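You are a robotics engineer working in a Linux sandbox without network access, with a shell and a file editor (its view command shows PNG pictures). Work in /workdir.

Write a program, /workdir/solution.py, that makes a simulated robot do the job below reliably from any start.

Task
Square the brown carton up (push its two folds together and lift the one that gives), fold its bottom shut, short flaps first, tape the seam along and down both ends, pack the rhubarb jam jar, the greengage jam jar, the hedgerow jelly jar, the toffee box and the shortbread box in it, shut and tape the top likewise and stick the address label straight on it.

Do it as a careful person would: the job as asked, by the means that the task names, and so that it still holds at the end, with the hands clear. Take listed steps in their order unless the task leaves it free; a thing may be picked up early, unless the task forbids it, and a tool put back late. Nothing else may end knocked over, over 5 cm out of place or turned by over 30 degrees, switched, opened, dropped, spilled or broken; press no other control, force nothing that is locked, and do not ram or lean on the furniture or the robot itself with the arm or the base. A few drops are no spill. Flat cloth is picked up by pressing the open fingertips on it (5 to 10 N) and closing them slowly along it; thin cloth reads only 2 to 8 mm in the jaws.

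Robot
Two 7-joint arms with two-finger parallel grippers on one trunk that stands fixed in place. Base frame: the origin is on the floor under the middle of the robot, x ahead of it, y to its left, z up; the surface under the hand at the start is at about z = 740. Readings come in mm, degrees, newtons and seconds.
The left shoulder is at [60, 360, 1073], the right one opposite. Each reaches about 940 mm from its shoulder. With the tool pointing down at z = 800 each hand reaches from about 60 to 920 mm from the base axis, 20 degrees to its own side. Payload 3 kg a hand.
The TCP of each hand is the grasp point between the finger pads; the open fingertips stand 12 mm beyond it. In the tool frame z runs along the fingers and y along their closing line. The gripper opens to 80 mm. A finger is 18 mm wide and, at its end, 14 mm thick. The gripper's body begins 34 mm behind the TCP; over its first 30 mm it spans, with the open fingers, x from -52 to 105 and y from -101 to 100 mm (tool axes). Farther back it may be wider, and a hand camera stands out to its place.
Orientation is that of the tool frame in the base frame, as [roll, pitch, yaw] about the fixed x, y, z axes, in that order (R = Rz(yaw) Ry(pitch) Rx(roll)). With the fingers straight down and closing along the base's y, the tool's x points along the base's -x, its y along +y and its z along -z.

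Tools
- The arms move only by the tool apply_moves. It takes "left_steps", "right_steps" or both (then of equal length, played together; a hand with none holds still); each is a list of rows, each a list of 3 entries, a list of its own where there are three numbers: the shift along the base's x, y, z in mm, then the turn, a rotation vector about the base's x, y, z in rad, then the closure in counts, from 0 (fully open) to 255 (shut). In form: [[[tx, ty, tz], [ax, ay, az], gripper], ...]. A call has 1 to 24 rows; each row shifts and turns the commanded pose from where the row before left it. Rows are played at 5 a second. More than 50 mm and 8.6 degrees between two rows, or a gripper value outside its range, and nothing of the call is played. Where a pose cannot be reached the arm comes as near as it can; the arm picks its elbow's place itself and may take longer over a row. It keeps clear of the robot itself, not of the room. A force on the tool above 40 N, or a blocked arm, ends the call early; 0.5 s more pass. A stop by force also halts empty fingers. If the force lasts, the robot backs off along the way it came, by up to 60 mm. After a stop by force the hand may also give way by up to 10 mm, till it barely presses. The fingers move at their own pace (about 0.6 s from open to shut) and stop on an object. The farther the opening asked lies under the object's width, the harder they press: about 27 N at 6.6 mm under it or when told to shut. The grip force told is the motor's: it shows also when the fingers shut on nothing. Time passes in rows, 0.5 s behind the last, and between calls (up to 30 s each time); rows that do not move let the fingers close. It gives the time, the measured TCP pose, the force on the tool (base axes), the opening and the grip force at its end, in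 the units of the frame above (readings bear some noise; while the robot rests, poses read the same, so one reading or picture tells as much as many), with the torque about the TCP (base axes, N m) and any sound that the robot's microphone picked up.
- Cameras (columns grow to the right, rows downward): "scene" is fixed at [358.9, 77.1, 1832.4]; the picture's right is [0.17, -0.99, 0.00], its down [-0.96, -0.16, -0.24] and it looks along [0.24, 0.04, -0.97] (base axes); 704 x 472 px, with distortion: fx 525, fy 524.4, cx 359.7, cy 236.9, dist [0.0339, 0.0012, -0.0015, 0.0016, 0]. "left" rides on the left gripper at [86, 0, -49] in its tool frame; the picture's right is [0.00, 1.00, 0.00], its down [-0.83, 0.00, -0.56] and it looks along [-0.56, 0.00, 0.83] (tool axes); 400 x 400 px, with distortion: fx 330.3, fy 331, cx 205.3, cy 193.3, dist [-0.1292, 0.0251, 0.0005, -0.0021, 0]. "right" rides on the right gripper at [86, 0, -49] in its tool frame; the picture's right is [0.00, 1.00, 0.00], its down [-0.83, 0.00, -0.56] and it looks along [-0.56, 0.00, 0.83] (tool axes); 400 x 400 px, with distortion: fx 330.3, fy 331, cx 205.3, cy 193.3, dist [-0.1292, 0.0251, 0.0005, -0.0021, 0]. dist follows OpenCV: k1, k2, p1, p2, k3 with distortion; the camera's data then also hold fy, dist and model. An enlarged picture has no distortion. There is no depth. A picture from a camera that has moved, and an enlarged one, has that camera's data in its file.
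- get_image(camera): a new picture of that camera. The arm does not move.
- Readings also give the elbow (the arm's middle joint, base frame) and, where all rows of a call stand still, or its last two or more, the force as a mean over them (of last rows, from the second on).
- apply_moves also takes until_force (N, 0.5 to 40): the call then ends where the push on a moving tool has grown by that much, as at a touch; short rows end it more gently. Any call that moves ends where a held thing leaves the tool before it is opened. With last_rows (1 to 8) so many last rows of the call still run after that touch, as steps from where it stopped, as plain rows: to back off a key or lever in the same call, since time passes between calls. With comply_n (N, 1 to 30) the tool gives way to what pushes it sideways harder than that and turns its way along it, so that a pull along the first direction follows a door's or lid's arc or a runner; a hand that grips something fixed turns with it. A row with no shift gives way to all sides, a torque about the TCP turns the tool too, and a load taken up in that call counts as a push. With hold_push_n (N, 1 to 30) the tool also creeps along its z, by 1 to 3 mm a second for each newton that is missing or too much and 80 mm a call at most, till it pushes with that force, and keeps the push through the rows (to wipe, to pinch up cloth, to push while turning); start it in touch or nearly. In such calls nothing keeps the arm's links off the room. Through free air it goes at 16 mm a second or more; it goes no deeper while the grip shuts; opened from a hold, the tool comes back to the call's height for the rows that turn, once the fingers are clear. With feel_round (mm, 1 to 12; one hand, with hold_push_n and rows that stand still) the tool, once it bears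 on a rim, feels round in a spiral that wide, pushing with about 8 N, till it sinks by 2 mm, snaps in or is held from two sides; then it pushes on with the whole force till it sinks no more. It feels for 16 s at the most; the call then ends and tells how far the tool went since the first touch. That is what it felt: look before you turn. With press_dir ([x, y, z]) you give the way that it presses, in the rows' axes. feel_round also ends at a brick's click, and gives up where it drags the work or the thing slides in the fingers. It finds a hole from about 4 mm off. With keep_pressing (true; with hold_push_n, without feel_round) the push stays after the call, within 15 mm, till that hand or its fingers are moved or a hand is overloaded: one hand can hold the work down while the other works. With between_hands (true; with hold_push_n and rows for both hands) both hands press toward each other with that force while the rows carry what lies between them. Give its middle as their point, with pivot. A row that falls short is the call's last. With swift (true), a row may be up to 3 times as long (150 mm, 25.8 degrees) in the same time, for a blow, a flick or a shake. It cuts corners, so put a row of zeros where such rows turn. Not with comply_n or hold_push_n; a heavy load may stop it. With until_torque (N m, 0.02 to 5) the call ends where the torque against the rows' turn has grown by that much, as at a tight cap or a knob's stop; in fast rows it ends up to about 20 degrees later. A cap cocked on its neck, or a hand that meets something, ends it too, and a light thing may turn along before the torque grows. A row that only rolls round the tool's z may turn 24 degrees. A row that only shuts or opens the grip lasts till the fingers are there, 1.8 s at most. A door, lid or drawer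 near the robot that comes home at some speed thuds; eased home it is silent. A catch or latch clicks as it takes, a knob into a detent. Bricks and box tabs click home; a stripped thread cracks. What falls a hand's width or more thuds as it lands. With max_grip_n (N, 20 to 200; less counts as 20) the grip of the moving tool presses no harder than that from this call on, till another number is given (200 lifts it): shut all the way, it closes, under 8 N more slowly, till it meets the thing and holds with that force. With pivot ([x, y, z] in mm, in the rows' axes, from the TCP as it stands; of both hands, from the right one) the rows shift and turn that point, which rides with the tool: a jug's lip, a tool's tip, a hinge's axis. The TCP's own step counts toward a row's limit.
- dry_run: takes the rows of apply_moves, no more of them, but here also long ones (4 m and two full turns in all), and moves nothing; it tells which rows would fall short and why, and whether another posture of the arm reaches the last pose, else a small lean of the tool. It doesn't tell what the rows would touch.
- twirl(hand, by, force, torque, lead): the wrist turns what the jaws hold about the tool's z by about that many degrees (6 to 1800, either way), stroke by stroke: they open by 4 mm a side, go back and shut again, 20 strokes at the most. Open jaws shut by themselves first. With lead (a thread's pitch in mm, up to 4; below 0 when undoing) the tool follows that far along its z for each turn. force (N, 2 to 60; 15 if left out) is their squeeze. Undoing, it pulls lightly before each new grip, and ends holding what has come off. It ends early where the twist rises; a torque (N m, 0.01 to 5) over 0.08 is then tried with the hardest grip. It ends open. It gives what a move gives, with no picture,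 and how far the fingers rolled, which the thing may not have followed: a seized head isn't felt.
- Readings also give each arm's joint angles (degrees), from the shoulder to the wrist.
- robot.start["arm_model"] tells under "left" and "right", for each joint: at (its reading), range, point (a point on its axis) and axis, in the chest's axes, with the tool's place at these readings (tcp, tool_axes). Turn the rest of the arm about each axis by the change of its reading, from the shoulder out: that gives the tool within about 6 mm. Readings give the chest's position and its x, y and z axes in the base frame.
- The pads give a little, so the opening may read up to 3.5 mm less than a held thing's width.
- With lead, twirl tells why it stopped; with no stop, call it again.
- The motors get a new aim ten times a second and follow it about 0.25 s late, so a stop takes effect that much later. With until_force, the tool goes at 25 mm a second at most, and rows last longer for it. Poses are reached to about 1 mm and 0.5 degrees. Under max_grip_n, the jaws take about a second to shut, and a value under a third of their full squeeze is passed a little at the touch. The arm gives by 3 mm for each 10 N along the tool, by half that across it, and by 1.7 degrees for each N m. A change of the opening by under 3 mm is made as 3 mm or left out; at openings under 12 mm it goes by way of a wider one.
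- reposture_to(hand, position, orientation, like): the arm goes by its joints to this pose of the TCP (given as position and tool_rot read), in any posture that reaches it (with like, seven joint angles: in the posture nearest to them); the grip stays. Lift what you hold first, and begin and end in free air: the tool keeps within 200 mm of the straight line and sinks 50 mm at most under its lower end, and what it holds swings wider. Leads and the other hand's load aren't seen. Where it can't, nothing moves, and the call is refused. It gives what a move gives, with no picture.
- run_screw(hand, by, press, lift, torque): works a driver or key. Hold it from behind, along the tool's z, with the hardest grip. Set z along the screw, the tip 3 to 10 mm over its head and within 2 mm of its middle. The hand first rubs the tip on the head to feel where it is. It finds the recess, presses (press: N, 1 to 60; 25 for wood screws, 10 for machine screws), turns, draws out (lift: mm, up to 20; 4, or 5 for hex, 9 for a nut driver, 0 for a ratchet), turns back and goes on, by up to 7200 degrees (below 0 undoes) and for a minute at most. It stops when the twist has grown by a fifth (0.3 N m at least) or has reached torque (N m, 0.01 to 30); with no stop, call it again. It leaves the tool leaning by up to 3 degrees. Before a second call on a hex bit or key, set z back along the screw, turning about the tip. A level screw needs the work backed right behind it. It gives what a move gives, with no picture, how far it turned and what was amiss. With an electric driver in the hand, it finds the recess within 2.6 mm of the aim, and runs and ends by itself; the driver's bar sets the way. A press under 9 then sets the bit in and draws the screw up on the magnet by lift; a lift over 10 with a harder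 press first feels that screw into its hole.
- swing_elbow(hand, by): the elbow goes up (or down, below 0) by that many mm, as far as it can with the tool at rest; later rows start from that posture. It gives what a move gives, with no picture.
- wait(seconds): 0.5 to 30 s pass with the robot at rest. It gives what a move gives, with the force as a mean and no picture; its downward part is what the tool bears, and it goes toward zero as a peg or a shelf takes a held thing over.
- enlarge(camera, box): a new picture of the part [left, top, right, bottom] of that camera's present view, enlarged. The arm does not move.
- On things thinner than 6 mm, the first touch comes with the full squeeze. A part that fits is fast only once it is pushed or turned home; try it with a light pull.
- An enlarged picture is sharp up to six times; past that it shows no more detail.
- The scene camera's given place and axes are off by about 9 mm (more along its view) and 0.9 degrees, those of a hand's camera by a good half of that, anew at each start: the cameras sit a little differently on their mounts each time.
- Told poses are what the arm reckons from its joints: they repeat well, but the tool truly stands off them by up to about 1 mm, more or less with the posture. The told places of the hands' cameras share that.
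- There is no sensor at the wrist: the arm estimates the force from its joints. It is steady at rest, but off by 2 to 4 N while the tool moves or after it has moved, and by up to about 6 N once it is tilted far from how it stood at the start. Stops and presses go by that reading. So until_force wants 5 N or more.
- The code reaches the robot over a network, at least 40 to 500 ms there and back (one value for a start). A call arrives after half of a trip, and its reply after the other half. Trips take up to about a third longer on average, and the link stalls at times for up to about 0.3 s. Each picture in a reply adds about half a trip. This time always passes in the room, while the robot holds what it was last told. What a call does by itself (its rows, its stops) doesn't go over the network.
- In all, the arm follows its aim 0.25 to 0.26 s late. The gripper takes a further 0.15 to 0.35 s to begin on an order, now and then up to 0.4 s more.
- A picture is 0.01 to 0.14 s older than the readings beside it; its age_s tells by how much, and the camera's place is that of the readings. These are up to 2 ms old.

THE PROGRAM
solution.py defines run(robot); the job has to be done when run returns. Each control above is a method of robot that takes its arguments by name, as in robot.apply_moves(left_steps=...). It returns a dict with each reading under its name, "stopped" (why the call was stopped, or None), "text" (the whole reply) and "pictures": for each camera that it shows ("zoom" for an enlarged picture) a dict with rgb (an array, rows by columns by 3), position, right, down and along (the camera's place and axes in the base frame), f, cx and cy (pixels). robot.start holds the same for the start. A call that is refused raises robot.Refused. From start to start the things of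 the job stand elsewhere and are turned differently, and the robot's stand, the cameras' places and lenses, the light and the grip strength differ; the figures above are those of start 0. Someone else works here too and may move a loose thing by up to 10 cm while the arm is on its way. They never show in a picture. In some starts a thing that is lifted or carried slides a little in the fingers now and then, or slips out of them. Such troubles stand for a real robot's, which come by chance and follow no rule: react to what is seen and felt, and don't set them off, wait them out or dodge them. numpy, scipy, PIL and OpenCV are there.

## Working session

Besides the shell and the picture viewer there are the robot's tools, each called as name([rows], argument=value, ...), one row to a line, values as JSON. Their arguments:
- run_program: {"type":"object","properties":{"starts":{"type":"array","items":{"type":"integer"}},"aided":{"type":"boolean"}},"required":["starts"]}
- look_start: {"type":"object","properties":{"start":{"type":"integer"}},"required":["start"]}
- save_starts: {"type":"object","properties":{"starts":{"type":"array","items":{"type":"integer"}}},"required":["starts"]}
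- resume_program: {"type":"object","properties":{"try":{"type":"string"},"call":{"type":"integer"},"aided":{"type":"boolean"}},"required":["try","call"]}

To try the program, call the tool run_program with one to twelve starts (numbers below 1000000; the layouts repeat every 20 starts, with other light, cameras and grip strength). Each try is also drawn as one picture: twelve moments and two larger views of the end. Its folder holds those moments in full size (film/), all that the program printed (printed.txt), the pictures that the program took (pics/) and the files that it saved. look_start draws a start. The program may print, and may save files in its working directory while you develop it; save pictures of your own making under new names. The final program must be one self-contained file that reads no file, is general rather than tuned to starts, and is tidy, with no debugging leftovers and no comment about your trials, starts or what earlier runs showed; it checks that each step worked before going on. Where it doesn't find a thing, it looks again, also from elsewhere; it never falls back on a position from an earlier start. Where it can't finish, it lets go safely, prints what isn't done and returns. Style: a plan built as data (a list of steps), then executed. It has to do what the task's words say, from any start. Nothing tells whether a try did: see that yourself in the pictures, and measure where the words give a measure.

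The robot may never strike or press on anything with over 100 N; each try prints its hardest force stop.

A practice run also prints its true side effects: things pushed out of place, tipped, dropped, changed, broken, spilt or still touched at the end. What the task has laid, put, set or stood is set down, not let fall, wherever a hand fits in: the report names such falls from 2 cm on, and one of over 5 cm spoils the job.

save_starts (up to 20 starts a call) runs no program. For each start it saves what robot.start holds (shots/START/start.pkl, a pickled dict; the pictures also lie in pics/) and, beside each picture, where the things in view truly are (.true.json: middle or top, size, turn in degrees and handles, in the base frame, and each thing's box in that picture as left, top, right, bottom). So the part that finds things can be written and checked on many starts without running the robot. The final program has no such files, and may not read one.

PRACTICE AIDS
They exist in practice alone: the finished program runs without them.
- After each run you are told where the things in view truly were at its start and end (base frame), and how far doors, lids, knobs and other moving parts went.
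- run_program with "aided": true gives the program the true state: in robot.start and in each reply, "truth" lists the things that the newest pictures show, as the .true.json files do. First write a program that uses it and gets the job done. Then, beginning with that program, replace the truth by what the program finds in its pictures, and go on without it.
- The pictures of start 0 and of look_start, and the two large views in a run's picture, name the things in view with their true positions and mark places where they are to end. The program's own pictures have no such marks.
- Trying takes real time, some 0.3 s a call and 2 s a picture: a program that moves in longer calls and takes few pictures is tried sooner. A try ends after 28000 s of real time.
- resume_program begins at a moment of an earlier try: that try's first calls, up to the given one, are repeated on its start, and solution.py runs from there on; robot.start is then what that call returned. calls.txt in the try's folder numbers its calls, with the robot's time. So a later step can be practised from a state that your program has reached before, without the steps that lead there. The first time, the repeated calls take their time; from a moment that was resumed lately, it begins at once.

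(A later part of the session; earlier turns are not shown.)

```bash
cd /workdir; cat dev/lib.py; cat dev/kin.py
```

```text
import numpy as np, json, cv2, pickle
from scipy.spatial.transform import Rotation as Rot, Slerp
np.set_printoptions(precision=1,suppress=True,linewidth=160)
def unit(v):
    v=np.asarray(v,float); return v/np.linalg.norm(v)
def frame(z,x=None,y=None):
    z=unit(z)
    if y is None:
        x=np.asarray(x,float); x=unit(x-z*(x@z)); y=np.cross(z,x)
    else:
        y=np.asarray(y,float); y=unit(y-z*(y@z)); x=np.cross(y,z)
    return np.column_stack([x,y,z])
def rot(axis,deg): return Rot.from_rotvec(unit(axis)*np.radians(deg)).as_matrix()
DOWN=frame([0,0,-1],x=[-1,0,0])
X,Y,Z=np.eye(3)
def Rz(d): return rot(Z,d)
CAMP=np.array([86,0,-49.]); CAMA=unit([-0.561,0,0.828])
class Bot:
    def __init__(s,robot):
        s.r=robot; s.last=robot.start; s.p={}; s.R={}; s.g={}; s.n=0
        for h in('left','right'):
            s.sync(h); w=s.last[h+'_grip_width']
            s.g[h]=255 if s.last[h+'_grasp_force']>8 else int(np.clip(round((80-w)/80*255),0,255))
    def sync(s,h):
        s.p[h],s.R[h]=s.pose(h)
    def pose(s,h):
        return np.array(s.last[h+'_position'],float),Rot.from_euler('xyz',s.last[h+'_tool_rot'],degrees=True).as_matrix()
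    def F(s,h): return np.array(s.last[h+'_ft_force'])
    def q(s,h): return np.array(s.last[h+'_joint angles'])
    def w(s,h): return s.last[h+'_grip_width']
    def show(s,tag=''):
        t=s.last
        print(f"[{s.n}] {tag} t={t['clock']} stop={t['stopped']}")
        for h in('left','right'):
            print('   ',h[0],np.array(t[h+'_position']),np.array(t[h+'_tool_rot']),'F',np.array(t[h+'_ft_force']),'w',t[h+'_grip_width'],t[h+'_grasp_force'],'q',np.round(s.q(h)).astype(int))
    def call(s,name,**kw):
        r=getattr(s.r,name)(**kw); s.n+=1
        if 'left_position' in r: s.last=r
        return r
    def go(s,left=None,right=None,step=40,turn=7,hold=0,**kw):
        """each: list of (p,R,g) waypoints"""
        way={h:w for h,w in(('left',left),('right',right)) if w is not None}
        for h in way:
            if isinstance(way[h],tuple): way[h]=[way[h]]
        n=max(len(w) for w in way.values())
        rows={h:[] for h in way}; cur={h:(s.p[h],s.R[h],s.g[h]) for h in way}; track={h:[] for h in way}
        for i in range(n):
            tg={};k=1
            for h,w in way.items():
                e=w[min(i,len(w)-1)]; e=tuple(e)+(None,)*(3-len(e))
                e=tuple(c if a is None else a for a,c in zip(e,cur[h]))
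                d=np.asarray(e[0],float)-cur[h][0]; a=Rot.from_matrix(e[1]@cur[h][1].T).as_rotvec()
                tg[h]=(e,d,a); k=max(k,int(np.ceil(np.linalg.norm(d)/step-1e-6)),int(np.ceil(np.degrees(np.linalg.norm(a))/turn-1e-6)))
            for h,(e,d,a) in tg.items():
                for j in range(k):
                    rows[h].append([(d/k).tolist(),(a/k).tolist(),int(e[2])])
                    track[h].append((cur[h][0]+d*(j+1)/k,Rot.from_rotvec(a*(j+1)/k).as_matrix()@cur[h][1],int(e[2])))
                cur[h]=(np.asarray(e[0],float),e[1],int(e[2]))
        for h in way:
            rows[h]+=[[[0,0,0],[0,0,0],cur[h][2]]]*hold; track[h]+=[cur[h]]*hold
        N=len(next(iter(rows.values())))
        for i in range(0,N,24):
            r=s.call('apply_moves',**{h+'_steps':rows[h][i:i+24] for h in way},**kw)
            for h in way: s.p[h],s.R[h],s.g[h]=track[h][min(i+24,N)-1]
            if r['stopped']:
                print('STOP',r['stopped'][:75]) if 'as much as was asked' not in r['stopped'] else 0
                for h in way: s.sync(h)
                return r
            for h in way:
                e=np.linalg.norm(s.pose(h)[0]-s.p[h])
                if e>22: print('SHORT',s.n,h,round(e),s.q(h).round(),[l[:300] for l in r['text'].split('\n') if 'reach' in l]); raise SystemExit
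        return r
    def mv(s,h,p=None,R=None,g=None,**kw): return s.go(**{h:(p,R,g)},**kw)
    def by(s,h,d,**kw): return s.mv(h,s.p[h]+np.array(d,float),**kw)
    def grip(s,h,g,**kw): return s.mv(h,g=g,**kw)
    def pic(s,cam,name=None,box=None):
        r=s.call('get_image',camera=cam) if box is None else s.call('enlarge',camera=cam,box=box)
        p=r['pictures'][cam if box is None else 'zoom']; s.truth=r.get('truth')
        if name:
            cv2.imwrite(name+'.png',p['rgb'][:,:,::-1]); pickle.dump((p,s.truth,{k:v for k,v in s.last.items() if k!='pictures'}),open(name+'.pkl','wb'))
        return p
    def rep(s,h,p,R,like=None):
        kw={} if like is None else {'like':list(map(float,like))}
        r=s.call('reposture_to',hand=h,position=list(map(float,p)),orientation=Rot.from_matrix(R).as_euler('xyz',degrees=True).tolist(),**kw); s.sync(h); return r
def look_pose(target,along,dist,down):
    """tool pose with the hand camera looking at target; down = picture's down hint"""
    a=unit(along); d=np.asarray(down,float); d=unit(d-a*(d@a)); r=np.cross(d,a)
    Rc=np.column_stack([r,d,a]); Rt=np.column_stack([[0,1,0],np.cross(CAMA,[0,1,0]),CAMA])
    R=Rc@Rt.T
    return np.asarray(target,float)-a*dist-R@CAMP,R
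def tdict(tr): return {t['name'].replace('brown carton ','') :t for t in tr}
def camK(p):
    return np.array([[p['f'],0,p['cx']],[0,p.get('fy',p['f']),p['cy']],[0,0,1.]]),np.array(p.get('dist',np.zeros(5)),float),np.column_stack([p['right'],p['down'],p['along']]),np.array(p['position'],float)
def proj(p,P):
    K,D,R,c=camK(p); Q=(np.asarray(P,float).reshape(-1,3)-c)@R
    return cv2.projectPoints(Q,np.zeros(3),np.zeros(3),K,D)[0].reshape(-1,2)
def rays(p,uv):
    K,D,R,c=camK(p); n=cv2.undistortPoints(np.asarray(uv,float).reshape(-1,1,2),K,D).reshape(-1,2)
    return c,np.c_[n,np.ones(len(n))]@R.T
def back(p,uv,z):
    c,d=rays(p,uv); return c+d*((z-c[2])/d[:,2])[:,None]
def ortho(p,z,x0,x1,y0,y1,res):
    xs=np.arange(x1,x0,-res); ys=np.arange(y1,y0,-res); Yy,Xx=np.meshgrid(ys,xs)
    uv=proj(p,np.c_[Xx.ravel(),Yy.ravel(),np.full(Xx.size,z)]).astype(np.float32).reshape(Xx.shape+(2,))
    return cv2.remap(p['rgb'],uv[...,0],uv[...,1],cv2.INTER_LINEAR)
def tr(b,tag=''):
    t=b.last.get('truth') or []
    T=tdict(t); c=T.get('brown carton')
    s=' '.join(f"{''.join(w[0] if w not in('back','bottom') else w[:2] for w in n.split())}={v['now']:.0f}" for n,v in sorted(T.items()) if 'now' in v)
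    print(f'[{b.n}]',tag,c and (c['centre'],c['yaw'],c['tilt']),s,'FL',b.F('left'),'FR',b.F('right'))
    return T
def G(w): return int(np.clip(round((80-w)/80*255),0,255))
GOODS=['rhubarb jam jar','greengage jam jar','hedgerow jelly jar','toffee box','shortbread box']
def wrap(a,m=180): return (a+m/2)%m-m/2
def move_good(b,t,xy,yaw_to=0):
    c=np.array(t['centre']); z=t['foot_top_z'][1]-17
    y0=0 if 'jar' in t['name'] else wrap(t['yaw'])
    R=Rz(y0)@DOWN
    b.go(left=[(np.r_[b.p['left'][:2],max(b.p['left'][2],860)],None,0),(np.r_[c[:2],860],R,0),(np.r_[c[:2],z],R,0)])
    b.grip('left',255)
    R=Rz(yaw_to)@DOWN
    b.go(left=[(np.r_[c[:2],z+75],),(np.r_[xy,z+75],R),(np.r_[xy,z+12],R),(np.r_[xy,z+.5],R)])
    b.grip('left',0); b.mv('left',np.r_[xy,860])
def truth(b):
    b.pic('scene'); return tdict(b.truth)

def tr(b,tag=''):
    t=b.last.get('truth') or []
    T=tdict(t); c=T.get('brown carton')
    ab={'back':'B','front':'F','left':'L','right':'R','bottom':'b','top':'t','flap':'','wall':'w'}
    s=' '.join(f"{''.join(ab.get(w,w) for w in n.split())}{v['now']:.0f}" for n,v in sorted(T.items()) if 'now' in v)
    f=lambda v:','.join(f'{x:.0f}' for x in v)
    print(f'[{b.n}]',tag,c and f"({f(c['centre'])} y{c['yaw']:.0f} t{c['tilt']})",s,'|',f(b.F('left')),'|',f(b.F('right')))
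    return T
GRASP=np.array([-37,-16,0.]); ROLLER=np.array([139.5,-50,0.]); BLADE=np.array([128.5,-24,0.])
RG=DOWN.copy()   # tool axes in gun frame
def gun_pose(roller,Rg): return np.asarray(roller,float)+Rg@(GRASP-ROLLER),Rg@RG
def gtr(b,tag=''):
    T=tdict(b.last.get('truth') or []); g=T.get('red tape gun'); f=lambda v:','.join(f'{x:.0f}' for x in v)
    p,R=b.pose('right'); s=''
    if g: s=f"gun in tool {f((np.array(g['centre'])-p)@R@RG.T)} yaw{g['yaw']:.0f} t{g['tilt']}"
    c=T.get('brown carton')
    print(f'[{b.n}]',tag,s,c and f(c['centre']),'| L',f(b.F('left')),'| R',f(b.F('right')),'M',np.round(b.last['right_moment'],2).tolist(),'w',b.w('right'),[n for n in T if 'tape' in n and 'gun' not in n],b.last.get('sound') or '')
from kin import K
def follow(h,q,poses,null=0.02,verbose=True):
    """differential IK along poses; returns joint list"""
    out=[]; p0,R0,_,_=K[h].fk(q)
    for e in poses:
        p,R=e[0],e[1]; a=Rot.from_matrix(R@R0.T).as_rotvec(); n=max(1,int(np.linalg.norm(p-p0)/30),int(np.linalg.norm(a)/.12))
        for k in range(1,n+1):
            q,err=K[h].ik(p0+(p-p0)*k/n,Rot.from_rotvec(a*k/n).as_matrix()@R0,q,it=6,null=null)
        q,err=K[h].ik(p,R,q); p0,R0=p,R; out.append(q)
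        P=K[h].fk(q)[2]
        if verbose: print(h[0],p.round(),'q',q.round().astype(int),'err %.1f m %.0f'%(err,K[h].margin(q)),'elb',P[3].round(),'wr',P[5].round())
    return out
def press_pose(pt,n,c,tau):
    """open fingertips on a face at pt; n inward normal, c closing line, tau>0 leans the hand to the camera's side"""
    R=frame(n,y=c); R=rot(c,-tau)@R; t=np.radians(tau)
    return np.asarray(pt,float)-R@[0,0,12]-unit(n)*9*abs(np.sin(t)),R
def gunR(phi,yaw=0):
    f=np.radians(phi); return Rz(yaw)@np.column_stack([[np.sin(f),0,-np.cos(f)],[np.cos(f),0,np.sin(f)],[0,-1,0]])
def roll_pose(c,x,z,ang,phi,F,yaw=0,gap=0):
    """roller on the surface point (x,z) rel. top centre c; ang: normal's angle from +x towards +z"""
    n=np.array([np.cos(np.radians(ang)),0,np.sin(np.radians(ang))]); Rg=gunR(phi)
    t=np.cross(Rg[:,2],unit(Rg@(ROLLER-GRASP)))
    p=np.array([x,0,z])+n*(12.5+gap)-F*(0.45*n+1.05*t*(t@n))
    return gun_pose(c+Rz(yaw)@p,Rz(yaw)@Rg)
def flap_pose(c,u,half,th,side,r,lean,cam=1,shift=0,g=0):
    """c top centre at hinge level, u outward; th inward angle; side +1 outer face, -1 inner; cam +1 outside"""
    t=np.radians(th); d=-u*np.sin(t)+Z*np.cos(t); m=side*(u*np.cos(t)+Z*np.sin(t)); k=np.cross(Z,u)
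    R=rot(k,lean)@frame(-Z,x=u*cam)
    return c+u*half+k*shift+d*r+m*(1.75+9*abs(m@R[:,0]))-R@[0,0,12],R,g
def up(e,dz): return (e[0]+[0,0,dz],)+tuple(e[1:])
def flaps(b,tag=''):
    T=tdict(b.last.get('truth') or []); f=lambda v:','.join(f'{x:.0f}' for x in v); c=T.get('brown carton')
    print(f'[{b.n}]',tag,c and f"({f(c['centre'])} y{c['yaw']:.0f} t{c['tilt']})",' '.join(f"{n[0]}{v['now']:.0f}" for n,v in sorted(T.items()) if 'top flap' in n),'|',f(b.F('left')),'|',f(b.F('right')))
    return T
import numpy as np, pickle
from scipy.spatial.transform import Rotation as Rot
M=pickle.load(open('/workdir/shots/0/start.pkl','rb'))['arm_model']
CH=np.array([0,0,1073.])
def rv(a,t):
    K=np.array([[0,-a[2],a[1]],[a[2],0,-a[0]],[-a[1],a[0],0]]); return np.eye(3)+np.sin(t)*K+(1-np.cos(t))*K@K
class Kin:
    def __init__(s,h):
        m=M[h]; s.at=np.array(m['at']); s.rng=np.array(m['range']); s.pt=np.array(m['point'])+CH
        s.ax=np.array(m['axis']); s.ax/=np.linalg.norm(s.ax,axis=1)[:,None]; s.tcp=np.array(m['tcp'])+CH; s.R0=Rot.from_matrix(np.array(m['tool_axes']).T).as_matrix(); s.h=h
    def fk(s,q):
        R=np.eye(3); t=np.zeros(3); P=[];A=[]
        for i in range(7):
            P.append(R@s.pt[i]+t); A.append(R@s.ax[i])
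            Q=rv(s.ax[i],np.radians(q[i]-s.at[i])); t=t+R@(s.pt[i]-Q@s.pt[i]); R=R@Q
        return R@s.tcp+t,R@s.R0,np.array(P),np.array(A)
    def jac(s,q):
        p,R,P,A=s.fk(q); return p,R,np.vstack([np.cross(A,p-P).T/300,A.T])
    def ik(s,p,R,q,it=60,null=0.0,pref=None,margin=3):
        q=np.array(q,float); lo,hi=s.rng[:,0]+margin,s.rng[:,1]-margin
        for _ in range(it):
            p0,R0,J=s.jac(q); e=np.r_[(p-p0)/300,Rot.from_matrix(R@R0.T).as_rotvec()]
            n=np.linalg.norm(e)
            if n<1e-4 and not null: break
            if n>.4: e*=.4/n
            Jp=J.T@np.linalg.inv(J@J.T+1e-4*np.eye(6)); dq=Jp@e
            if null:
                u=(2*q-lo-hi)/(hi-lo); g=-u**5 if pref is None else np.radians(pref-q)
                dq+=null*(np.eye(7)-Jp@J)@g
            q=np.clip(q+np.degrees(dq),lo,hi)
        p0,R0,_,_=s.fk(q)
        return q,np.linalg.norm(p-p0)+np.degrees(Rot.from_matrix(R@R0.T).magnitude())
    def margin(s,q): return np.min(np.minimum(q-s.rng[:,0],s.rng[:,1]-q))
K={h:Kin(h) for h in M}
if __name__=='__main__':
    np.set_printoptions(precision=1,suppress=True)
    for h in K:
        print(h,*K[h].fk([0,0,0,90,0,90,0]),sep='\n')
def skeleton(h,q):
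    p,R,P,A=K[h].fk(q); w=p-R[:,2]*210
    sh=P[1]; el=P[3]; wr=P[5]
    return {'up':(sh,el),'fore':(el,wr),'w6':(wr-A[5]*40,wr+A[5]*40),'w7':(w-R[:,2]*50,p-R[:,2]*100),'body':(p-R[:,2]*65-R[:,1]*75,p-R[:,2]*65+R[:,1]*75)}
def armdist(ql,qr):
    a,b=skeleton('left',ql),skeleton('right',qr); t=np.linspace(0,1,25)[:,None]; o=[]
    for n,(p,q) in a.items():
        for m,(r,s) in b.items():
            o.append((round(float(np.linalg.norm((p+(q-p)*t)[:,None]-(r+(s-r)*t)[None],axis=2).min())),n,m))
    return sorted(o)[:5]
```

```bash
cd /workdir; for r in 009 015 016 025 026 027; do echo "#### $r"; cat runs/${r}_start3/solution.py; done
```

```text
#### 009
import sys; sys.path.insert(0,'/workdir/dev')
from lib import *
def run(robot):
    b=Bot(robot); T=tdict(robot.start['truth'])
    for n,xy in zip(['shortbread box','toffee box','greengage jam jar','rhubarb jam jar','hedgerow jelly jar'],[(815,400),(725,410),(650,420),(440,420),(510,420)]):
        move_good(b,T[n],xy)
    b.mv('left',[400,450,1000],DOWN)
    c=np.array(T['brown carton']['centre']); yaw=T['brown carton']['yaw']+90
    m=c+Rz(yaw)@[0,-80,0]
    b.mv('right',np.r_[m[:2],790],Rz(yaw)@DOWN); b.mv('right',np.r_[m[:2],766]); 
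    b.grip('right',0,hold=4,hold_push_n=10); tr(b); b.show()
    b.sync('right')
    b.mv('right',[600,10,b.p['right'][2]],DOWN,step=10,turn=3,hold_push_n=10); tr(b); b.show(); b.sync('right')
    b.by('right',[0,0,100]); tr(b)
#### 015
import sys; sys.path.insert(0,'/workdir/dev')
from lib import *
def run(robot):
    b=Bot(robot); 
    b.mv('right',[600,10,766]); b.grip('right',0,hold=4,hold_push_n=12); b.sync('right')
    b.mv('right',[590,50,b.p['right'][2]],Rz(-5)@DOWN,step=10,turn=3,hold_push_n=12); b.sync('right')
    b.by('right',[0,0,60]); T=tr(b)
    c=np.array(T['brown carton']['centre']); c[2]=740; Q=Rz(T['brown carton']['yaw']+90)
    W=lambda x,y,z: c+Q@np.array([x,y,z],float)
    g=G(55)
    def L(y,z,a):
        a=np.radians(a); R=Q@frame([0,-np.sin(a),-np.cos(a)],x=[0,1,0]); return W(0,y,z)-R@[-9,0,12],R,g
    def Rr(y,z,a=11):
        R=Q@rot(X,a)@DOWN; return W(0,y,z)-R@[0,-40,12],R,0
    b.go(left=L(125,160,0),right=Rr(-285,100))
    b.go(left=[L(121,30,0),L(121,1,0),L(100,1,0)],right=[Rr(-282,30),Rr(-282,3.7),Rr(-260,3.7)],step=10); tr(b)
    dl,dr=15,15
    Ls,Rs=[],[]
    for th in (4,6,9,12,16,20,25,30,38,45,52,60,68,75,82,86):
        t=np.radians(th); k=np.interp(th,[2,6,14,30],[1,1,.5,.2]); al=np.interp(th,[25,80],[0,35]); z=1+18*np.sin(np.radians(al))
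        Ls.append(L(115-dl*k+3.5*np.sin(t),z,al)); Rs.append(Rr(-115-160*np.cos(t)+dr*k-3.5*np.sin(t),160*np.sin(t)-1.9))
    b.go(left=Ls[:6],right=Rs[:6],step=10); tr(b)
    b.go(left=Ls[6:],right=Rs[6:],step=10); tr(b)
    top=lambda th,dz=0: Rr(-115-3.5-160*np.cos(np.radians(th)),7+160*np.sin(np.radians(th))+dz,0)
    b.go(right=Rr(-115-160*np.cos(np.radians(88))-3.5,150),step=4); tr(b)
    b.go(left=[(b.p['left']+Q@[0,20,10],),(b.p['left']+Q@[0,60,130],),([450,450,1000],DOWN)]); T=tr(b)
    b.go(right=top(90,-2),step=4,turn=2); tr(b)
    for a in (100,110,120,130):
        b.go(right=top(a,-2),step=8); tr(b,a)
    for a in (120,110,100,90,80):
        b.go(right=top(a,0),step=8); tr(b,a)
    b.by('right',[0,0,30],step=8); tr(b)
    b.call('wait',seconds=5); tr(b)
    b.pic('scene','s2')
#### 016
import sys; sys.path.insert(0,'/workdir/dev')
from lib import *
def run(robot):
    b=Bot(robot); b.grip('right',0); T=tr(b)
    c=np.array([597,130,740.]); Q=Rz(-1)
    W=lambda x,y,z: c+Q@np.array([x,y,z],float)
    def Rr(y,z,a=11):
        R=Q@rot(X,a)@DOWN; return W(0,y,z)-R@[0,-40,12],R,0
    top=lambda th,dz=0: Rr(-115-3.5-160*np.cos(np.radians(th)),7+160*np.sin(np.radians(th))+dz,0)
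    def cycle(a0,a1,a2,hold):
        b.go(right=[top(a,-2) for a in np.linspace(a0,a1,8)],step=10); tr(b,a1)
        if hold: b.call('wait',seconds=hold); tr(b)
        b.go(right=[top(a,-1) for a in np.linspace(a1,a2,8)],step=10); tr(b,a2)
        b.by('right',[0,0,12],step=4); T=tr(b,'free')
        b.call('wait',seconds=10); T=tr(b,'free10')
        return T['back wall']['now']
    th=180-cycle(90,130,80,30)
    b.go(right=top(th-3,3)); b.go(right=top(th-3,-2),step=3)
    th=180-cycle(th-3,145,87,0)
    b.go(right=top(th-3,3)); b.go(right=top(th-3,-2),step=3)
    th=180-cycle(th-3,155,87,0)
#### 025
import sys; sys.path.insert(0,'/workdir/dev')
from lib import *
def run(robot):
    b=Bot(robot); b.go(left=(None,None,G(50)),right=(None,None,G(50))); T=tr(b)
    b.rep('left',[550,380,1000],DOWN,[0,0,0,130,0,50,0])
    c=np.array([597,109,740.]); Q=Rz(-1)
    def hands(a,half,lift):
        t=np.radians(a); Ra=rot(Y,a); mid=np.array([0,0,131*np.sin(t)+83.5*np.cos(t)+lift]); out={}
        for h,s in(('left',1),('right',-1)):
            p,R=press_pose(mid+Ra@[0,s*half,35],-s*Y,Ra@X*s,np.interp(a,[0,90],[-10,0])); out[h]=(c+Q@p,Q@R)
        return out
    def play(L,**kw): return b.go(left=[e['left'] for e in L],right=[e['right'] for e in L],**kw)
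    a0=hands(0,135,0)
    b.mv('right',[593,0,1020])
    b.go(left=[([597,300,1020],Rz(-90)@DOWN),(a0['left'][0]+[0,20,100],a0['left'][1])],
         right=[([597,-80,1020],Rz(90)@DOWN),(a0['right'][0]+[0,-20,100],a0['right'][1])])
    play([a0]); b.show()
    for half in (120,114):
        play([hands(0,half,0)],step=5,hold=3); tr(b,half)
    play([hands(0,half,15)],step=5,hold=1); T=tr(b)
    if T['brown carton']['centre'][2]<748: return
    play([hands(a,half,15) for a in (15,30,45)]); tr(b)
    play([hands(a,half,15) for a in (60,75,90)]); tr(b)
    play([hands(90,half,0)],step=5,hold=2); tr(b); b.show()
    play([hands(90,150,0)],step=10); T=tr(b)
    a0=hands(90,170,0)
    b.go(left=[(a0['left'][0]+[0,0,160],),(c+[30,200,1040-740],DOWN,0)],right=[(a0['right'][0]+[0,0,160],),(c+[30,-200,1040-740],DOWN,0)]); T=tr(b); b.show()
    for n,v in T.items():
        if 'pivot' in v: print(n,v['centre'],v['pivot'])
#### 026
import sys; sys.path.insert(0,'/workdir/dev')
from lib import *
def run(robot):
    b=Bot(robot)
    c=np.array([597.5,108,918.]); Q=Rz(-1)
    def hands(th,r=48,lean=10,dz=0):
        t=np.radians(th); out={}
        for h,s in(('left',1),('right',-1)):
            pt=np.array([30,s*(117-r*np.sin(t)+1.75*np.cos(t)),r*np.cos(t)+1.75*np.sin(t)+dz])
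            R=rot(X,-s*lean)@DOWN; out[h]=(c+Q@(pt-R@[0,-s*54,12]),Q@R,0)
        return out
    def play(L,**kw): return b.go(left=[e['left'] for e in L],right=[e['right'] for e in L],**kw)
    play([hands(-15,dz=70),hands(-15)]); tr(b)
    for ths in ((0,15,30),(45,60),(75,90)):
        play([hands(t) for t in ths],step=10,hold=2); tr(b,ths[-1])
    play([hands(t) for t in (70,50,30,20)],step=10,hold=2); tr(b,'back')
    play([hands(t) for t in (40,60,80,95,110)],step=10,hold=2); tr(b,110)
    play([hands(t) for t in (90,70,50,40)],step=10,hold=2); tr(b,'back')
    play([hands(t) for t in (60,80,95,110)],step=10,hold=2); b.call('wait',seconds=30); tr(b,110)
    play([hands(t) for t in (90,70,50,40)],step=10,hold=2); tr(b,'back')
    play([hands(t) for t in (60,80,95,110,120,130)],step=10,hold=2); tr(b,130)
    b.call('wait',seconds=30); tr(b)
    play([hands(t) for t in (110,90,70,50)],step=10,hold=2); tr(b,'back')
    b.call('wait',seconds=20); tr(b)
#### 027
import sys; sys.path.insert(0,'/workdir/dev')
from lib import *
def run(robot):
    b=Bot(robot); b.g['left']=b.g['right']=0
    c0=np.array([597.5,108,0.]); c1=np.array([540,110,0.])
    b.go(left=[(b.p['left']+[0,0,110],),([450,380,1080],DOWN)],right=[(b.p['right']+[0,0,110],),([560,-150,1080],DOWN)])
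    def H(k,z,g):
        Q=Rz(-1-89*k); return c0+(c1-c0)*k+Q@[81.7,0,z],Q@Rz(90)@DOWN,g
    b.go(right=[H(0,1060,G(40)),H(0,988,G(40))]); b.grip('right',255); tr(b)
    b.go(right=[H(k,988,255) for k in np.linspace(0,1,7)[1:]],step=20,turn=5); tr(b)
    b.grip('right',G(40)); b.go(right=H(1,1060,0)); tr(b)
    c=c1+[0,0,922]
    def hands(th,r=58,lean=27,dz=0):
        t=np.radians(th); out={}
        for h,s in(('left',1),('right',-1)):
            pt=np.array([0,s*(81.7-r*np.sin(t)+1.75*np.cos(t)),r*np.cos(t)+1.75*np.sin(t)+dz])
            R=rot(X,-s*lean)@Rz(-90*s)@DOWN; out[h]=(c+pt-R@[-9,0,12]+[0,0,18*np.sin(np.radians(lean))*np.clip((th-55)/35,0,1)],R,0)
        return out
    def play(L,**kw): return b.go(left=[e['left'] for e in L],right=[e['right'] for e in L],**kw)
    play([hands(-20,dz=80),hands(-20)]); tr(b)
    for ths in ((0,15,30),(45,60),(75,88)):
        play([hands(t) for t in ths],step=10,hold=2); tr(b,ths[-1])
    b.call('wait',seconds=30); tr(b)
    play([hands(t) for t in (70,50,30)],step=10,hold=2); tr(b,'back')
    b.go(left=[(b.p['left']+[0,30,80],),(c+[-85,0,110],DOWN,G(50)),(c+[-85,0,70],)],right=[(b.p['right']+[0,-60,80],),([560,-300,1000],DOWN,0)]); tr(b)
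    for z in (40,20,14,11):
        b.mv('left',c+[-85,0,z],step=8,hold=2); tr(b,z)
    p,R=look_pose([50,0,900],[-.7,.3,-.5],450,[0,0,-1]); 
    b.pic('right','r0'); b.pic('scene','s0'); b.show()
```

```bash
cd /workdir; for r in 031 034 036 037 040 041 045; do echo "#### $r"; cat runs/${r}_start3/solution.py; done
```

```text
#### 031
import sys; sys.path.insert(0,'/workdir/dev')
from lib import *
def run(robot):
    b=Bot(robot); b.g['left']=G(50)
    b.by('left',[0,0,60],step=10)
    c=np.array([615,-311,769.]); Rg=Rz(-1); p=c+Rg@GRASP
    b.go(right=[([400,-150,1080],gunR(90)@RG),([560,-320,950],Rg@RG),(p+[0,0,40],)],step=30,turn=6); gtr(b); b.show()
    b.mv('right',p+[0,0,1],step=8); gtr(b); b.grip('right',0); b.by('right',[0,0,200]); gtr(b)
    b.go(left=[([700,109,1020],Rz(-90)@DOWN,0),([720,109,980],Rz(-180)@DOWN)]); b.pic('left','l0')
    b.go(left=[([500,109,1150],Rz(-180)@DOWN)]); b.pic('left','l1')
    c=np.array([543.5,107.5,740.])
    def hands(a,half,lift):
        t=np.radians(a); Ra=rot(Y,a); mid=np.array([0,0,118.5*abs(np.sin(t))+max(131*np.cos(t),-53*np.cos(t))+lift]); out={}
        for h,s in(('left',1),('right',-1)):
            p,R=press_pose(mid+Ra@[0,s*half,-25],-s*Y,Ra@X*s,np.interp(a,[0,180],[-8,10])); out[h]=(c+p,R,0)
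        return out
    def play(L,**kw): return b.go(left=[e['left'] for e in L],right=[e['right'] for e in L],**kw)
    a0=hands(0,100,0)
    b.go(left=[([543,280,1050],Rz(-90)@DOWN),(a0['left'][0]+[0,10,120],a0['left'][1]),a0['left']],
         right=[([543,-70,1050],Rz(90)@DOWN),(a0['right'][0]+[0,-10,120],a0['right'][1]),a0['right']]); b.show()
    half=77
    play([hands(0,86,0),hands(0,half,0)],step=5,hold=3); tr(b,half)
    play([hands(0,half,15)],step=5,hold=1); T=tr(b)
    play([hands(a,half,15) for a in range(15,91,15)]); tr(b)
    play([hands(a,half,15) for a in range(105,181,15)]); tr(b)
    play([hands(180,half,0)],step=5,hold=2); tr(b); b.show()
    play([hands(180,100,0)],step=10); T=tr(b)
    a0=hands(180,110,0)
    b.go(left=[(a0['left'][0]+[0,20,160],),(c+[0,200,1060-740],DOWN,0)],right=[(a0['right'][0]+[0,-20,160],),(c+[0,-200,1060-740],DOWN,0)]); T=tr(b); b.show()
    for n,v in T.items():
        if 'pivot' in v: print(n,v['centre'],v['pivot'])
#### 034
import sys; sys.path.insert(0,'/workdir/dev')
from lib import *
def run(robot):
    b=Bot(robot); b.g['left']=b.g['right']=0
    c=np.array([544,107.7,843.]); Q=Rz(.4); L=Q@X; W=Q@Y; cs=c-4*Z
    def both(fl,fr,ths,**kw): return b.go(left=[fl(t) for t in ths],right=[fr(t) for t in ths],**kw)
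    # long flaps flat
    fl=lambda t:flap_pose(c,W,81.7,t,-1,60,np.interp(-t,[90,141],[8,15])); fr=lambda t:flap_pose(c,-W,81.7,t,-1,60,np.interp(-t,[90,141],[8,15]))
    both(fl,fr,(-45,-60,-75,-90,-105,-120,-130,-141),step=12,hold=2); flaps(b,141)
    b.call('wait',seconds=30); flaps(b)
    both(fl,fr,(-120,-100,-80,-60),step=12); b.go(left=up(fl(-60),130),right=up(fr(-60),130)); flaps(b,'back')
    # short flaps
    fl=lambda t:flap_pose(cs,L,117,t,-1,60,3,cam=1); fr=lambda t:flap_pose(cs,-L,117,t,-1,60,8)
    b.go(left=[(np.array([680,250,1020.]),Rz(-135)@DOWN),up(fl(15),110)],right=[(np.array([430,-30,1020.]),Rz(45)@DOWN),up(fr(15),110)]); b.show()
    both(fl,fr,(15,0,-15,-30,-45,-60),step=12,hold=2); flaps(b,60); b.show()
    both(fl,fr,(-40,-20,0),step=12); b.go(left=up(fl(0),110),right=up(fr(0),110)); flaps(b,'back')
    b.go(left=(np.array([600,300,1020.]),Rz(-90)@DOWN),right=(np.array([450,-300,1050.]),DOWN))
    todo=[('rhubarb jam jar',(440,419),62,-66,24,0,50,20),('hedgerow jelly jar',(509,436),62,0,24,0,50,18),('greengage jam jar',(651,433),62,66,24,0,50,20),('toffee box',(725,410),60,-38,-28,5,40,18),('shortbread box',(816,400),55,40,-28,-7,40,15)]
    for n,xy,hh,l,w_,off,wd,ov in todo:
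        p=np.array([xy[0]+off*(1 if l>=0 else -1),xy[1],740+hh+12.-ov]); 
        b.go(left=[(np.r_[b.p['left'][:2],985],),(np.r_[p[:2],985],DOWN,0),(p,)]); b.grip('left',255); w=b.w('left')
        R=Q@(DOWN if l>=0 else Rz(-179.9)@DOWN); e=c+Q@[l+off,w_,0]
        b.go(left=[(np.r_[p[:2],985],),(np.r_[(p[:2]+e[:2])/2,985],Rz(-90 if l<0 else 0)@DOWN),(np.r_[e[:2],985],R),(np.r_[e[:2],835],)],step=30); F0=b.F('left')
        for z in (818,813):
            b.mv('left',np.r_[e[:2],z],step=5,hold=2); t=tdict(b.last['truth']).get(n); print(n,w,b.w('left'),z,b.pose('left')[0],b.F('left'),t and t['foot_top_z'])
        b.grip('left',G(wd+5)); b.mv('left',np.r_[e[:2],985],step=20); T=flaps(b); print(T.get(n))
        if l<0: b.mv('left',[600,300,1000],Rz(-90)@DOWN)
    b.go(left=look_pose([544,108,780],[0,0,-1],330,[1,0,0])); b.pic('left','l0')
#### 036
import sys; sys.path.insert(0,'/workdir/dev')
from lib import *
def run(robot):
    b=Bot(robot); b.g['left']=b.g['right']=0
    c=np.array([546,107.7,843.]); Q=Rz(.4); L=Q@X; W=Q@Y; cs=c-4*Z
    def both(fl,fr,ths,**kw): return b.go(left=[fl(t) for t in ths],right=[fr(t) for t in ths],**kw)
    for n,hh,l,w_,off,wd,ov in [('toffee box',60,-38,-28,5,40,18),('shortbread box',55,40,-28,-7,40,16)]:
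      for k in range(3):
        b.go(left=(np.array([700,350,1000.]),DOWN,0)); t=truth(b)[n]; xy=t['centre']; R0=Rz(wrap(t['yaw']))@DOWN
        p=np.array([xy[0]+off*(1 if l>=0 else -1),xy[1],740+hh+12.-ov]); 
        b.go(left=[(np.r_[p[:2],900],R0,0),(p,)]); b.grip('left',255); w=b.w('left')
        R=Q@(DOWN if l>=0 else Rz(-179.9)@DOWN); e=c+Q@[l+off,w_,0]
        r=b.go(left=[(np.r_[p[:2],965],),(np.r_[(p[:2]+e[:2])/2,965],Rz(-90 if l<0 else 0)@DOWN),(np.r_[e[:2],965],R),(np.r_[e[:2],835],)],step=30)
        if r['stopped']: print(r['text'][:300]); continue
        b.mv('left',np.r_[e[:2],811],step=5,hold=2); t=tdict(b.last['truth']).get(n); print(n,w,b.w('left'),b.pose('left')[0],b.F('left'),t and t['foot_top_z'])
        b.grip('left',G(wd+5)); b.mv('left',np.r_[e[:2],985],step=20); T=flaps(b); print(T.get(n))
        if l<0: b.mv('left',[600,300,1000],Rz(-90)@DOWN)
        break
    b.g['left']=0
    rr=lambda t:np.interp(t,[0,90],[66,50])
    fl=lambda t:flap_pose(cs,L,117,t,1,rr(t),np.interp(t,[-30,60],[3,10]),cam=1); fr=lambda t:flap_pose(cs,-L,117,t,1,rr(t),12)
    b.go(left=[(np.array([680,250,1020.]),Rz(-135)@DOWN),up(fl(-45),110)],right=[(np.array([400,-30,1020.]),Rz(45)@DOWN),up(fr(-45),110)]); b.show()
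    both(fl,fr,(-45,-30,-15,0,15,30,45,60,75,90),step=12,hold=2); flaps(b,90); b.show()
    for t in (100,106,112):
        both(fl,fr,(t,),step=4,hold=3); flaps(b,t)
    b.call('wait',seconds=30); flaps(b); b.show()
    both(fl,fr,(90,70,50),step=12); b.go(left=up(fl(50),110),right=up(fr(50),110)); flaps(b,'back')
    fl=lambda t:flap_pose(c,W,81.7,t,1,np.interp(t,[-60,0],[68,58]),np.interp(t,[-80,-20],[50,27])); fr=lambda t:flap_pose(c,-W,81.7,t,1,np.interp(t,[-60,0],[68,58]),np.interp(t,[-80,-20],[50,27]))
    out=lambda e,u,d,dz:(e[0]+u*d+Z*dz,)+e[1:]
    b.go(left=[(np.array([620,300,1020.]),Rz(-90)@DOWN),out(fl(-105),W,35,130)],right=[(np.array([480,-100,1020.]),Rz(90)@DOWN),out(fr(-105),-W,35,130)])
    b.go(left=[out(fl(-105),W,35,0),fl(-105)],right=[out(fr(-105),-W,35,0),fr(-105)]); flaps(b,'under'); b.show()
    for ths in ((-90,-75,-60),(-45,-30,-15),(0,),(10,),(20,),(30,),(45,)):
        both(fl,fr,ths,step=12,hold=2); flaps(b,ths[-1])
    b.pic('scene','s')
#### 037
import sys; sys.path.insert(0,'/workdir/dev')
from lib import *
def run(robot):
    b=Bot(robot); b.g['left']=b.g['right']=0; flaps(b); b.show()
    c=np.array([546,107.7,843.]); Q=Rz(.4); L=Q@X; W=Q@Y; cs=c-4*Z
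    RL=Q@Rz(-90)@DOWN
    b.rep('left',[600,250,1050],RL,[0,0,0,130,0,50,-90]); b.show()
    def short(s,th,r):
        t=np.radians(th); u=s*L; d=-u*np.sin(t)+Z*np.cos(t); m=u*np.cos(t)+Z*np.sin(t)
        corner=cs+u*117+d*r+m*1.75
        return corner-u*(40+14*np.clip((th-85)/10,0,1))+Z*12,RL,0
    for s in (1,-1):
        f=lambda t:short(s,t,np.interp(t,[0,60,108],[68,58,42]))
        b.go(left=[up(f(-42),70),f(-42)])
        b.go(left=[f(t) for t in (-30,-15,0,15,30,45,60,75,90,100,110)],step=12,hold=2); flaps(b,s)
        b.call('wait',seconds=30)
        b.go(left=[f(90),f(70),f(50),up(f(50),90)],step=20); flaps(b,'back')
    p=cs+W*45+Z*15.5
    b.go(left=[(p+Z*90,),(p+Z*35,)]); b.go(left=(p-4*Z,),step=10,hold=2); flaps(b,'hold')
    fl=lambda t:flap_pose(c,W,81.7,t,1,np.interp(t,[-60,0],[68,58]),np.interp(t,[-80,-20],[50,27])); fr=lambda t:flap_pose(c,-W,81.7,t,1,np.interp(t,[-60,0],[68,58]),np.interp(t,[-80,-20],[50,27]))
    out=lambda e,u,d,dz:(e[0]+u*d+Z*dz,)+e[1:]
    b.go(right=[(np.array([480,-150,1020.]),Rz(90)@DOWN),out(fr(-105),-W,35,130),out(fr(-105),-W,35,0),fr(-105)]); b.show()
    for ths in ((-90,-75,-60,-45,-30,-15,0,15),(30,45),(60,75),(92,)):
        b.go(right=[fr(t) for t in ths],step=12,hold=2); flaps(b,ths[-1])
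    b.show()
    b.go(left=[(p+Z*60+W*20,),out(fl(-105),W,35,110),out(fl(-105),W,35,0),fl(-105)]); flaps(b,'left under')
    for ths in ((-90,-75,-60,-45,-30,-15,0,15),(30,45),(60,75),(92,)):
        b.go(left=[fl(t) for t in ths],step=12,hold=2); flaps(b,ths[-1])
    b.call('wait',seconds=30); b.show()
    b.go(left=[fl(t) for t in (70,50,30)]+[up(fl(30),60)],right=[fr(t) for t in (70,50,30)]+[up(fr(30),60)],step=15); flaps(b,'rest'); b.show()
#### 040
import sys; sys.path.insert(0,'/workdir/dev')
from lib import *
def run(robot):
    b=Bot(robot); b.g['left']=b.g['right']=0
    c=np.array([548,107.7,843.]); Q=Rz(.4); L=Q@X; W=Q@Y; cs=c-4*Z
    p=cs+W*45+Z*15.5; b.p['left']=p-4*Z
    fl=lambda t:flap_pose(c,W,81.7,t,1,np.interp(t,[-60,0],[68,58]),np.interp(t,[-80,-20],[50,30]),shift=-40); fr=lambda t:flap_pose(c,-W,81.7,t,1,np.interp(t,[-60,0],[68,58]),50,shift=40)
    out=lambda e,u,d,dz:(e[0]+u*d+Z*dz,)+e[1:]
    b.go(right=[(np.array([480,-150,1020.]),Rz(90)@DOWN),out(fr(-105),-W,35,130),out(fr(-105),-W,35,0),fr(-105)])
    b.go(right=[fr(t) for t in range(-90,61,15)],step=12); flaps(b,60)
    b.go(left=[(p+Z*60+W*20,),out(fl(-105),W,35,110),out(fl(-105),W,35,0),fl(-105)],right=[fr(60),fr(75),fr(94)],step=20); flaps(b,'left under')
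    b.go(left=[fl(t) for t in range(-90,91,15)],step=12); flaps(b,90)
    def astride(th):
        r=np.interp(th,[45,90],[55,42]); t=np.radians(th); return c+Q@[-85,81.7-r*np.sin(t)+1.75*np.cos(t)-40,r*np.cos(t)+1.75*np.sin(t)+12],Q@DOWN,0
    b.go(left=[fl(t) for t in (60,30,0)]+[out(fl(0),W,60,40),out(astride(0),W,100,45),up(astride(0),45),astride(0)],step=20); flaps(b,'rest'); b.show()
    b.go(left=[astride(t) for t in range(0,91,15)],step=10,hold=2); flaps(b,'astride'); b.grip('left',G(50))
    b.go(left=(astride(90)[0]-6*Z,),step=3,hold=2); flaps(b,'press'); b.show()
    b.go(right=[out(fr(90),-W,30,80),([520,-200,1050],Rz(90)@DOWN)]); T=flaps(b,'right off')
    b.rep('right',[520,-330,1050],DOWN,[0,0,0,130,0,50,0])
    T=truth(b); t=T['brown carton']; yaw=t['yaw']; c=np.array(t['centre'])-Rz(yaw)@[0,81.7,0]; c[2]=845; print('c',c,yaw)
    g=np.array([616,-311,769.]); Rg=Rz(-1); p=g+Rg@GRASP
    b.go(right=[([p[0],p[1],830],Rg@RG,0),(p,)]); b.grip('right',255); gtr(b,'grip')
    P=lambda *a,**k: roll_pose(c,*a,yaw=yaw,**k); F=6
    b.go(right=[(p+[0,0,100],),([600,-280,1020],gunR(90)@RG),([720,-120,1060],gunR(20)@RG),P(118.5,40,0,-5,0,gap=20),P(118.5,-58,0,-5,0,gap=15)],step=30,turn=6,hold=2); gtr(b,'at')
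    b.go(right=[P(118.5,-58,0,-5,0,gap=-20)],step=2,until_force=5); gtr(b,'touch'); print(b.pose('right')[0]-P(118.5,-58,0,-5,0)[0],b.last['stopped'])
    b.go(right=[P(118.5,-58,0,-5,F)],step=4,hold=2); gtr(b,'wall')
    b.go(right=[P(118.5,-8,0,-5,F)],step=6,hold=2); gtr(b,'up')
    b.go(right=[P(118.5,-4,0,-5,0,gap=1)]+[P(118.5,0,a,-3,0,gap=2) for a in (0,30,60,90)]+[P(113,0,90,0,0,gap=5)],step=4,hold=2); gtr(b,'corner')
    b.go(right=[P(113,0,90,0,0,gap=-10)],step=1,until_force=5); gtr(b,'touch'); print(b.pose('right')[0]-P(113,0,90,0,0)[0])
    b.go(right=[P(113,0,90,0,10),P(50,0,90,0,10)],step=6,hold=2); gtr(b,'top')
    b.go(left=[(c+[-85,0,30],),(c+[-85,0,90],),(c+[-120,220,130],)],step=10); flaps(b,'left off')
    b.go(right=[P(-30,0,90,20,10)],step=8,hold=2); gtr(b,'top')
    b.go(right=[P(-105,0,90,62,F)],step=8,turn=3,hold=2); gtr(b,'top')
    b.go(left=[(c+[80,140,130],DOWN),(c+[88,0,80],),(c+[88,0,22],)]); b.mv('left',c+[88,0,7],step=4,hold=2); flaps(b,'left on')
    b.go(right=[P(-114,0,90,65,F),P(-115,0,115,68,4),P(-117,-2,140,70,1),P(-118.5,-4,160,72,0,gap=1),P(-118.5,-6,180,75,0,gap=1.5)],step=4,hold=2); gtr(b,'corner')
    b.go(right=[P(-118.5,-10,180,75,0,gap=4)],step=4,hold=2)
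    b.go(right=[P(-118.5,-10,180,75,0,gap=-10)],step=1,until_force=5); gtr(b,'touch'); print(b.pose('right')[0]-P(-118.5,-10,180,75,0)[0])
    b.go(right=[P(-118.5,-12,180,75,F),P(-118.5,-58,180,72,F)],step=6,hold=2); gtr(b,'down')
    b.go(right=[P(-118.5,-58,180,42,F)],step=6,turn=2,hold=2); gtr(b,'cut'); print([l for l in b.last['text'].split('\n') if 'hear' in l])
    b.go(right=[P(-118.5,-58,180,42,0,gap=35)],step=6,hold=2)
    b.go(right=[P(-118.5,-20,180,60,0,gap=60),P(-118.5,100,180,60,0,gap=60)],step=10,hold=2); gtr(b,'away')
    b.by('left',[0,0,60],step=10)
    b.go(right=[([400,-150,1040],gunR(90)@RG),([560,-320,950],Rg@RG),(p+[0,0,40],)],step=30,turn=6); gtr(b)
    b.mv('right',p+[0,0,1],step=8); gtr(b); b.grip('right',0); b.by('right',[0,0,200]); gtr(b)
    b.go(left=look_pose(c,[0,0,-1],330,[1,0,0])); b.pic('left','l0')
#### 041
import sys; sys.path.insert(0,'/workdir/dev')
from lib import *
def run(robot):
    b=Bot(robot); b.g['left']=b.g['right']=0
    c=np.array([548,107.7,843.]); Q=Rz(.4); L=Q@X; W=Q@Y; cs=c-4*Z
    b.g['left']=G(50); b.p['left']=c+Q@[-85,1.5,7.75]; b.R['left']=Q@DOWN
    fr=lambda t:flap_pose(c,-W,81.7,t,1,58,50,shift=40); b.p['right'],b.R['right'],_=fr(94)
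    out=lambda e,u,d,dz:(e[0]+u*d+Z*dz,)+e[1:]
    b.go(right=[out(fr(90),-W,30,80),([520,-200,1050],Rz(90)@DOWN)]); T=flaps(b,'right off')
    b.rep('right',[520,-330,1050],DOWN,[0,0,0,130,0,50,0])
    T=truth(b); t=T['brown carton']; yaw=t['yaw']; c=np.array(t['centre'])-Rz(yaw)@[0,81.7,0]; c[2]=845; print('c',c,yaw)
    g=np.array([616,-311,769.]); Rg=Rz(-1); p=g+Rg@GRASP
    b.go(right=[([p[0],p[1],830],Rg@RG,0),(p,)]); b.grip('right',255); gtr(b,'grip')
    P=lambda *a,**k: roll_pose(c,*a,yaw=yaw,**k); F=6
    b.go(right=[(p+[0,0,100],),([600,-280,1020],gunR(90)@RG),([720,-120,1060],gunR(20)@RG),P(118.5,40,0,-5,0,gap=20),P(118.5,-58,0,-5,0,gap=15)],step=30,turn=6,hold=2); gtr(b,'at')
    def roller():
        p,R=b.pose('right'); return Rz(-yaw)@(p+R@RG.T@(ROLLER-GRASP)-c)
    def go(L,tag,**kw): b.go(right=L,hold=2,**kw); gtr(b,tag); print('    roller',roller())
    print(roller())
    go([P(118.5,-58,0,-5,F)],'wall',step=4)
    go([P(118.5,-8,0,-5,F)],'up',step=6)
    go([P(118.5,-4,0,-5,0,gap=1)]+[P(118.5,0,a,-3,0,gap=2) for a in (0,30,60,90)]+[P(113,0,90,0,0,gap=3)],'corner',step=4)
    go([P(113,0,90,0,10)],'press',step=4)
    go([P(40,0,90,0,10)],'top',step=6)
    side=flap_pose(c-2*Z,Rz(yaw)@Y,81.7,90,1,18,50)
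    b.go(left=[(c+[-85,0,30],),(c+[-85,60,60],),(c+[-40,140,70],Rz(-90)@DOWN,0),up(side,30),up(side,3)],step=20); b.go(left=up(side,-7),step=3,hold=2); flaps(b,'left side'); b.show()
    go([P(-30,0,90,20,10)],'top',step=8)
    go([P(-105,0,90,62,F)],'top',step=8,turn=3)
    go([P(-114,0,90,65,F),P(-115,0,115,68,4),P(-117,-2,140,70,1),P(-118.5,-4,160,72,0,gap=1),P(-118.5,-6,180,75,0,gap=1.5)],'corner',step=4)
    go([P(-118.5,-10,180,75,0,gap=1),P(-118.5,-12,180,75,F)],'wall',step=4)
    go([P(-118.5,-58,180,72,F)],'down',step=6); b.show()
    b.go(right=[P(-118.5,-58,180,42,F)],step=6,turn=2,hold=2); gtr(b,'cut'); print([l for l in b.last['text'].split('\n') if 'hear' in l])
    b.go(right=[P(-118.5,-58,180,42,0,gap=35)],step=6,hold=2)
    b.go(right=[P(-118.5,-20,180,60,0,gap=60),P(-118.5,100,180,60,0,gap=60)],step=10,hold=2); gtr(b,'away')
    b.by('left',[0,0,60],step=10)
    b.go(right=[([400,-150,1040],gunR(90)@RG),([560,-320,950],Rg@RG),(p+[0,0,40],)],step=30,turn=6); gtr(b)
    b.mv('right',p+[0,0,1],step=8); gtr(b); b.grip('right',0); b.by('right',[0,0,200]); gtr(b)
    b.go(left=look_pose(c,[0,0,-1],330,[1,0,0])); b.pic('left','l0')
#### 045
import sys; sys.path.insert(0,'/workdir/dev')
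from lib import *
def lt(b,tag):
    t=tdict(b.last.get('truth') or []).get('address label'); print(b.n,tag,t and (t['centre'],t['yaw'],t['tilt'],t['foot_top_z']),b.F('right'),b.w('right'),b.q('right').round(),[l for l in b.last['text'].split('\n') if 'hear' in l])
def run(robot):
    b=Bot(robot); b.g['left']=b.g['right']=0
    T=truth(b); t=T['brown carton']
    if abs(t['yaw']-2)>2 or abs(t['centre'][0]-549)>4: print('bad',t); return
    yaw=t['yaw']; Q=Rz(yaw); c=np.array(t['centre'])-Q@[0,81.7,0]; c[2]=845
    b.rep('right',[520,-400,1050],Rz(90)@DOWN,[0,0,0,130,0,50,-90])
    b.rep('left',[560,380,1050],Rz(-90)@DOWN,[0,0,0,130,0,50,-90])
    b.go(left=look_pose(c+[0,-38,10],[0,-1,-.45],330,[0,0,-1]))
    RP=lambda a: rot(Y,-(90-a))@Rz(90)@DOWN
    R=RP(50); p=np.array([640,-470,829.])
    b.go(right=[(p+[-45,0,80],R,G(50)),(p+[-45,0,0],),(p,)],step=20,hold=2)
    b.go(right=(p+[8,0,22],),step=5,hold=1); b.grip('right',255,max_grip_n=20); lt(b,'grip')
    b.go(right=[(p+[25,0,70],),(p+[35,0,140],)],step=8,hold=1); lt(b,'140')
    e=c+Q@[45,-38,0]
    P=lambda d,z,a:(e+Q@[-d,0,z],Q@RP(a))
    b.go(right=[([560,-200,1000],),P(75,110,40),P(75,80,40)],hold=2)
    b.go(right=[P(75,68,40),P(88,48,45),P(95,30,50)],step=4,hold=1); lt(b,30); b.pic('left','l0')
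    b.grip('right',G(12)); lt(b,'open'); b.pic('left','l1')
    b.by('right',[-8,0,0],step=3,hold=1); lt(b,'-8'); b.pic('left','l2')
    b.by('right',[-15,0,0],step=3,hold=1); lt(b,'-23'); b.pic('left','l3')
    b.by('right',[-20,0,60],step=10,hold=1); lt(b,'up'); b.pic('left','l4')
    R=Q@rot(X,10)@Rz(90)@DOWN
    b.go(right=[(c+Q@[19,-38,70],R,G(24))])
    b.go(right=[(c+Q@[19,-38,20],),(c+Q@[19,-38,9],)],step=5,hold=3); lt(b,'press'); b.pic('left','l5')
    b.go(right=[(c+Q@[-19,-38,9],)],step=5,hold=3); lt(b,'wipe')
    b.by('right',[0,0,30]);b.by('right',[0,-50,120]); b.pic('left','l6'); lt(b,'end')
```

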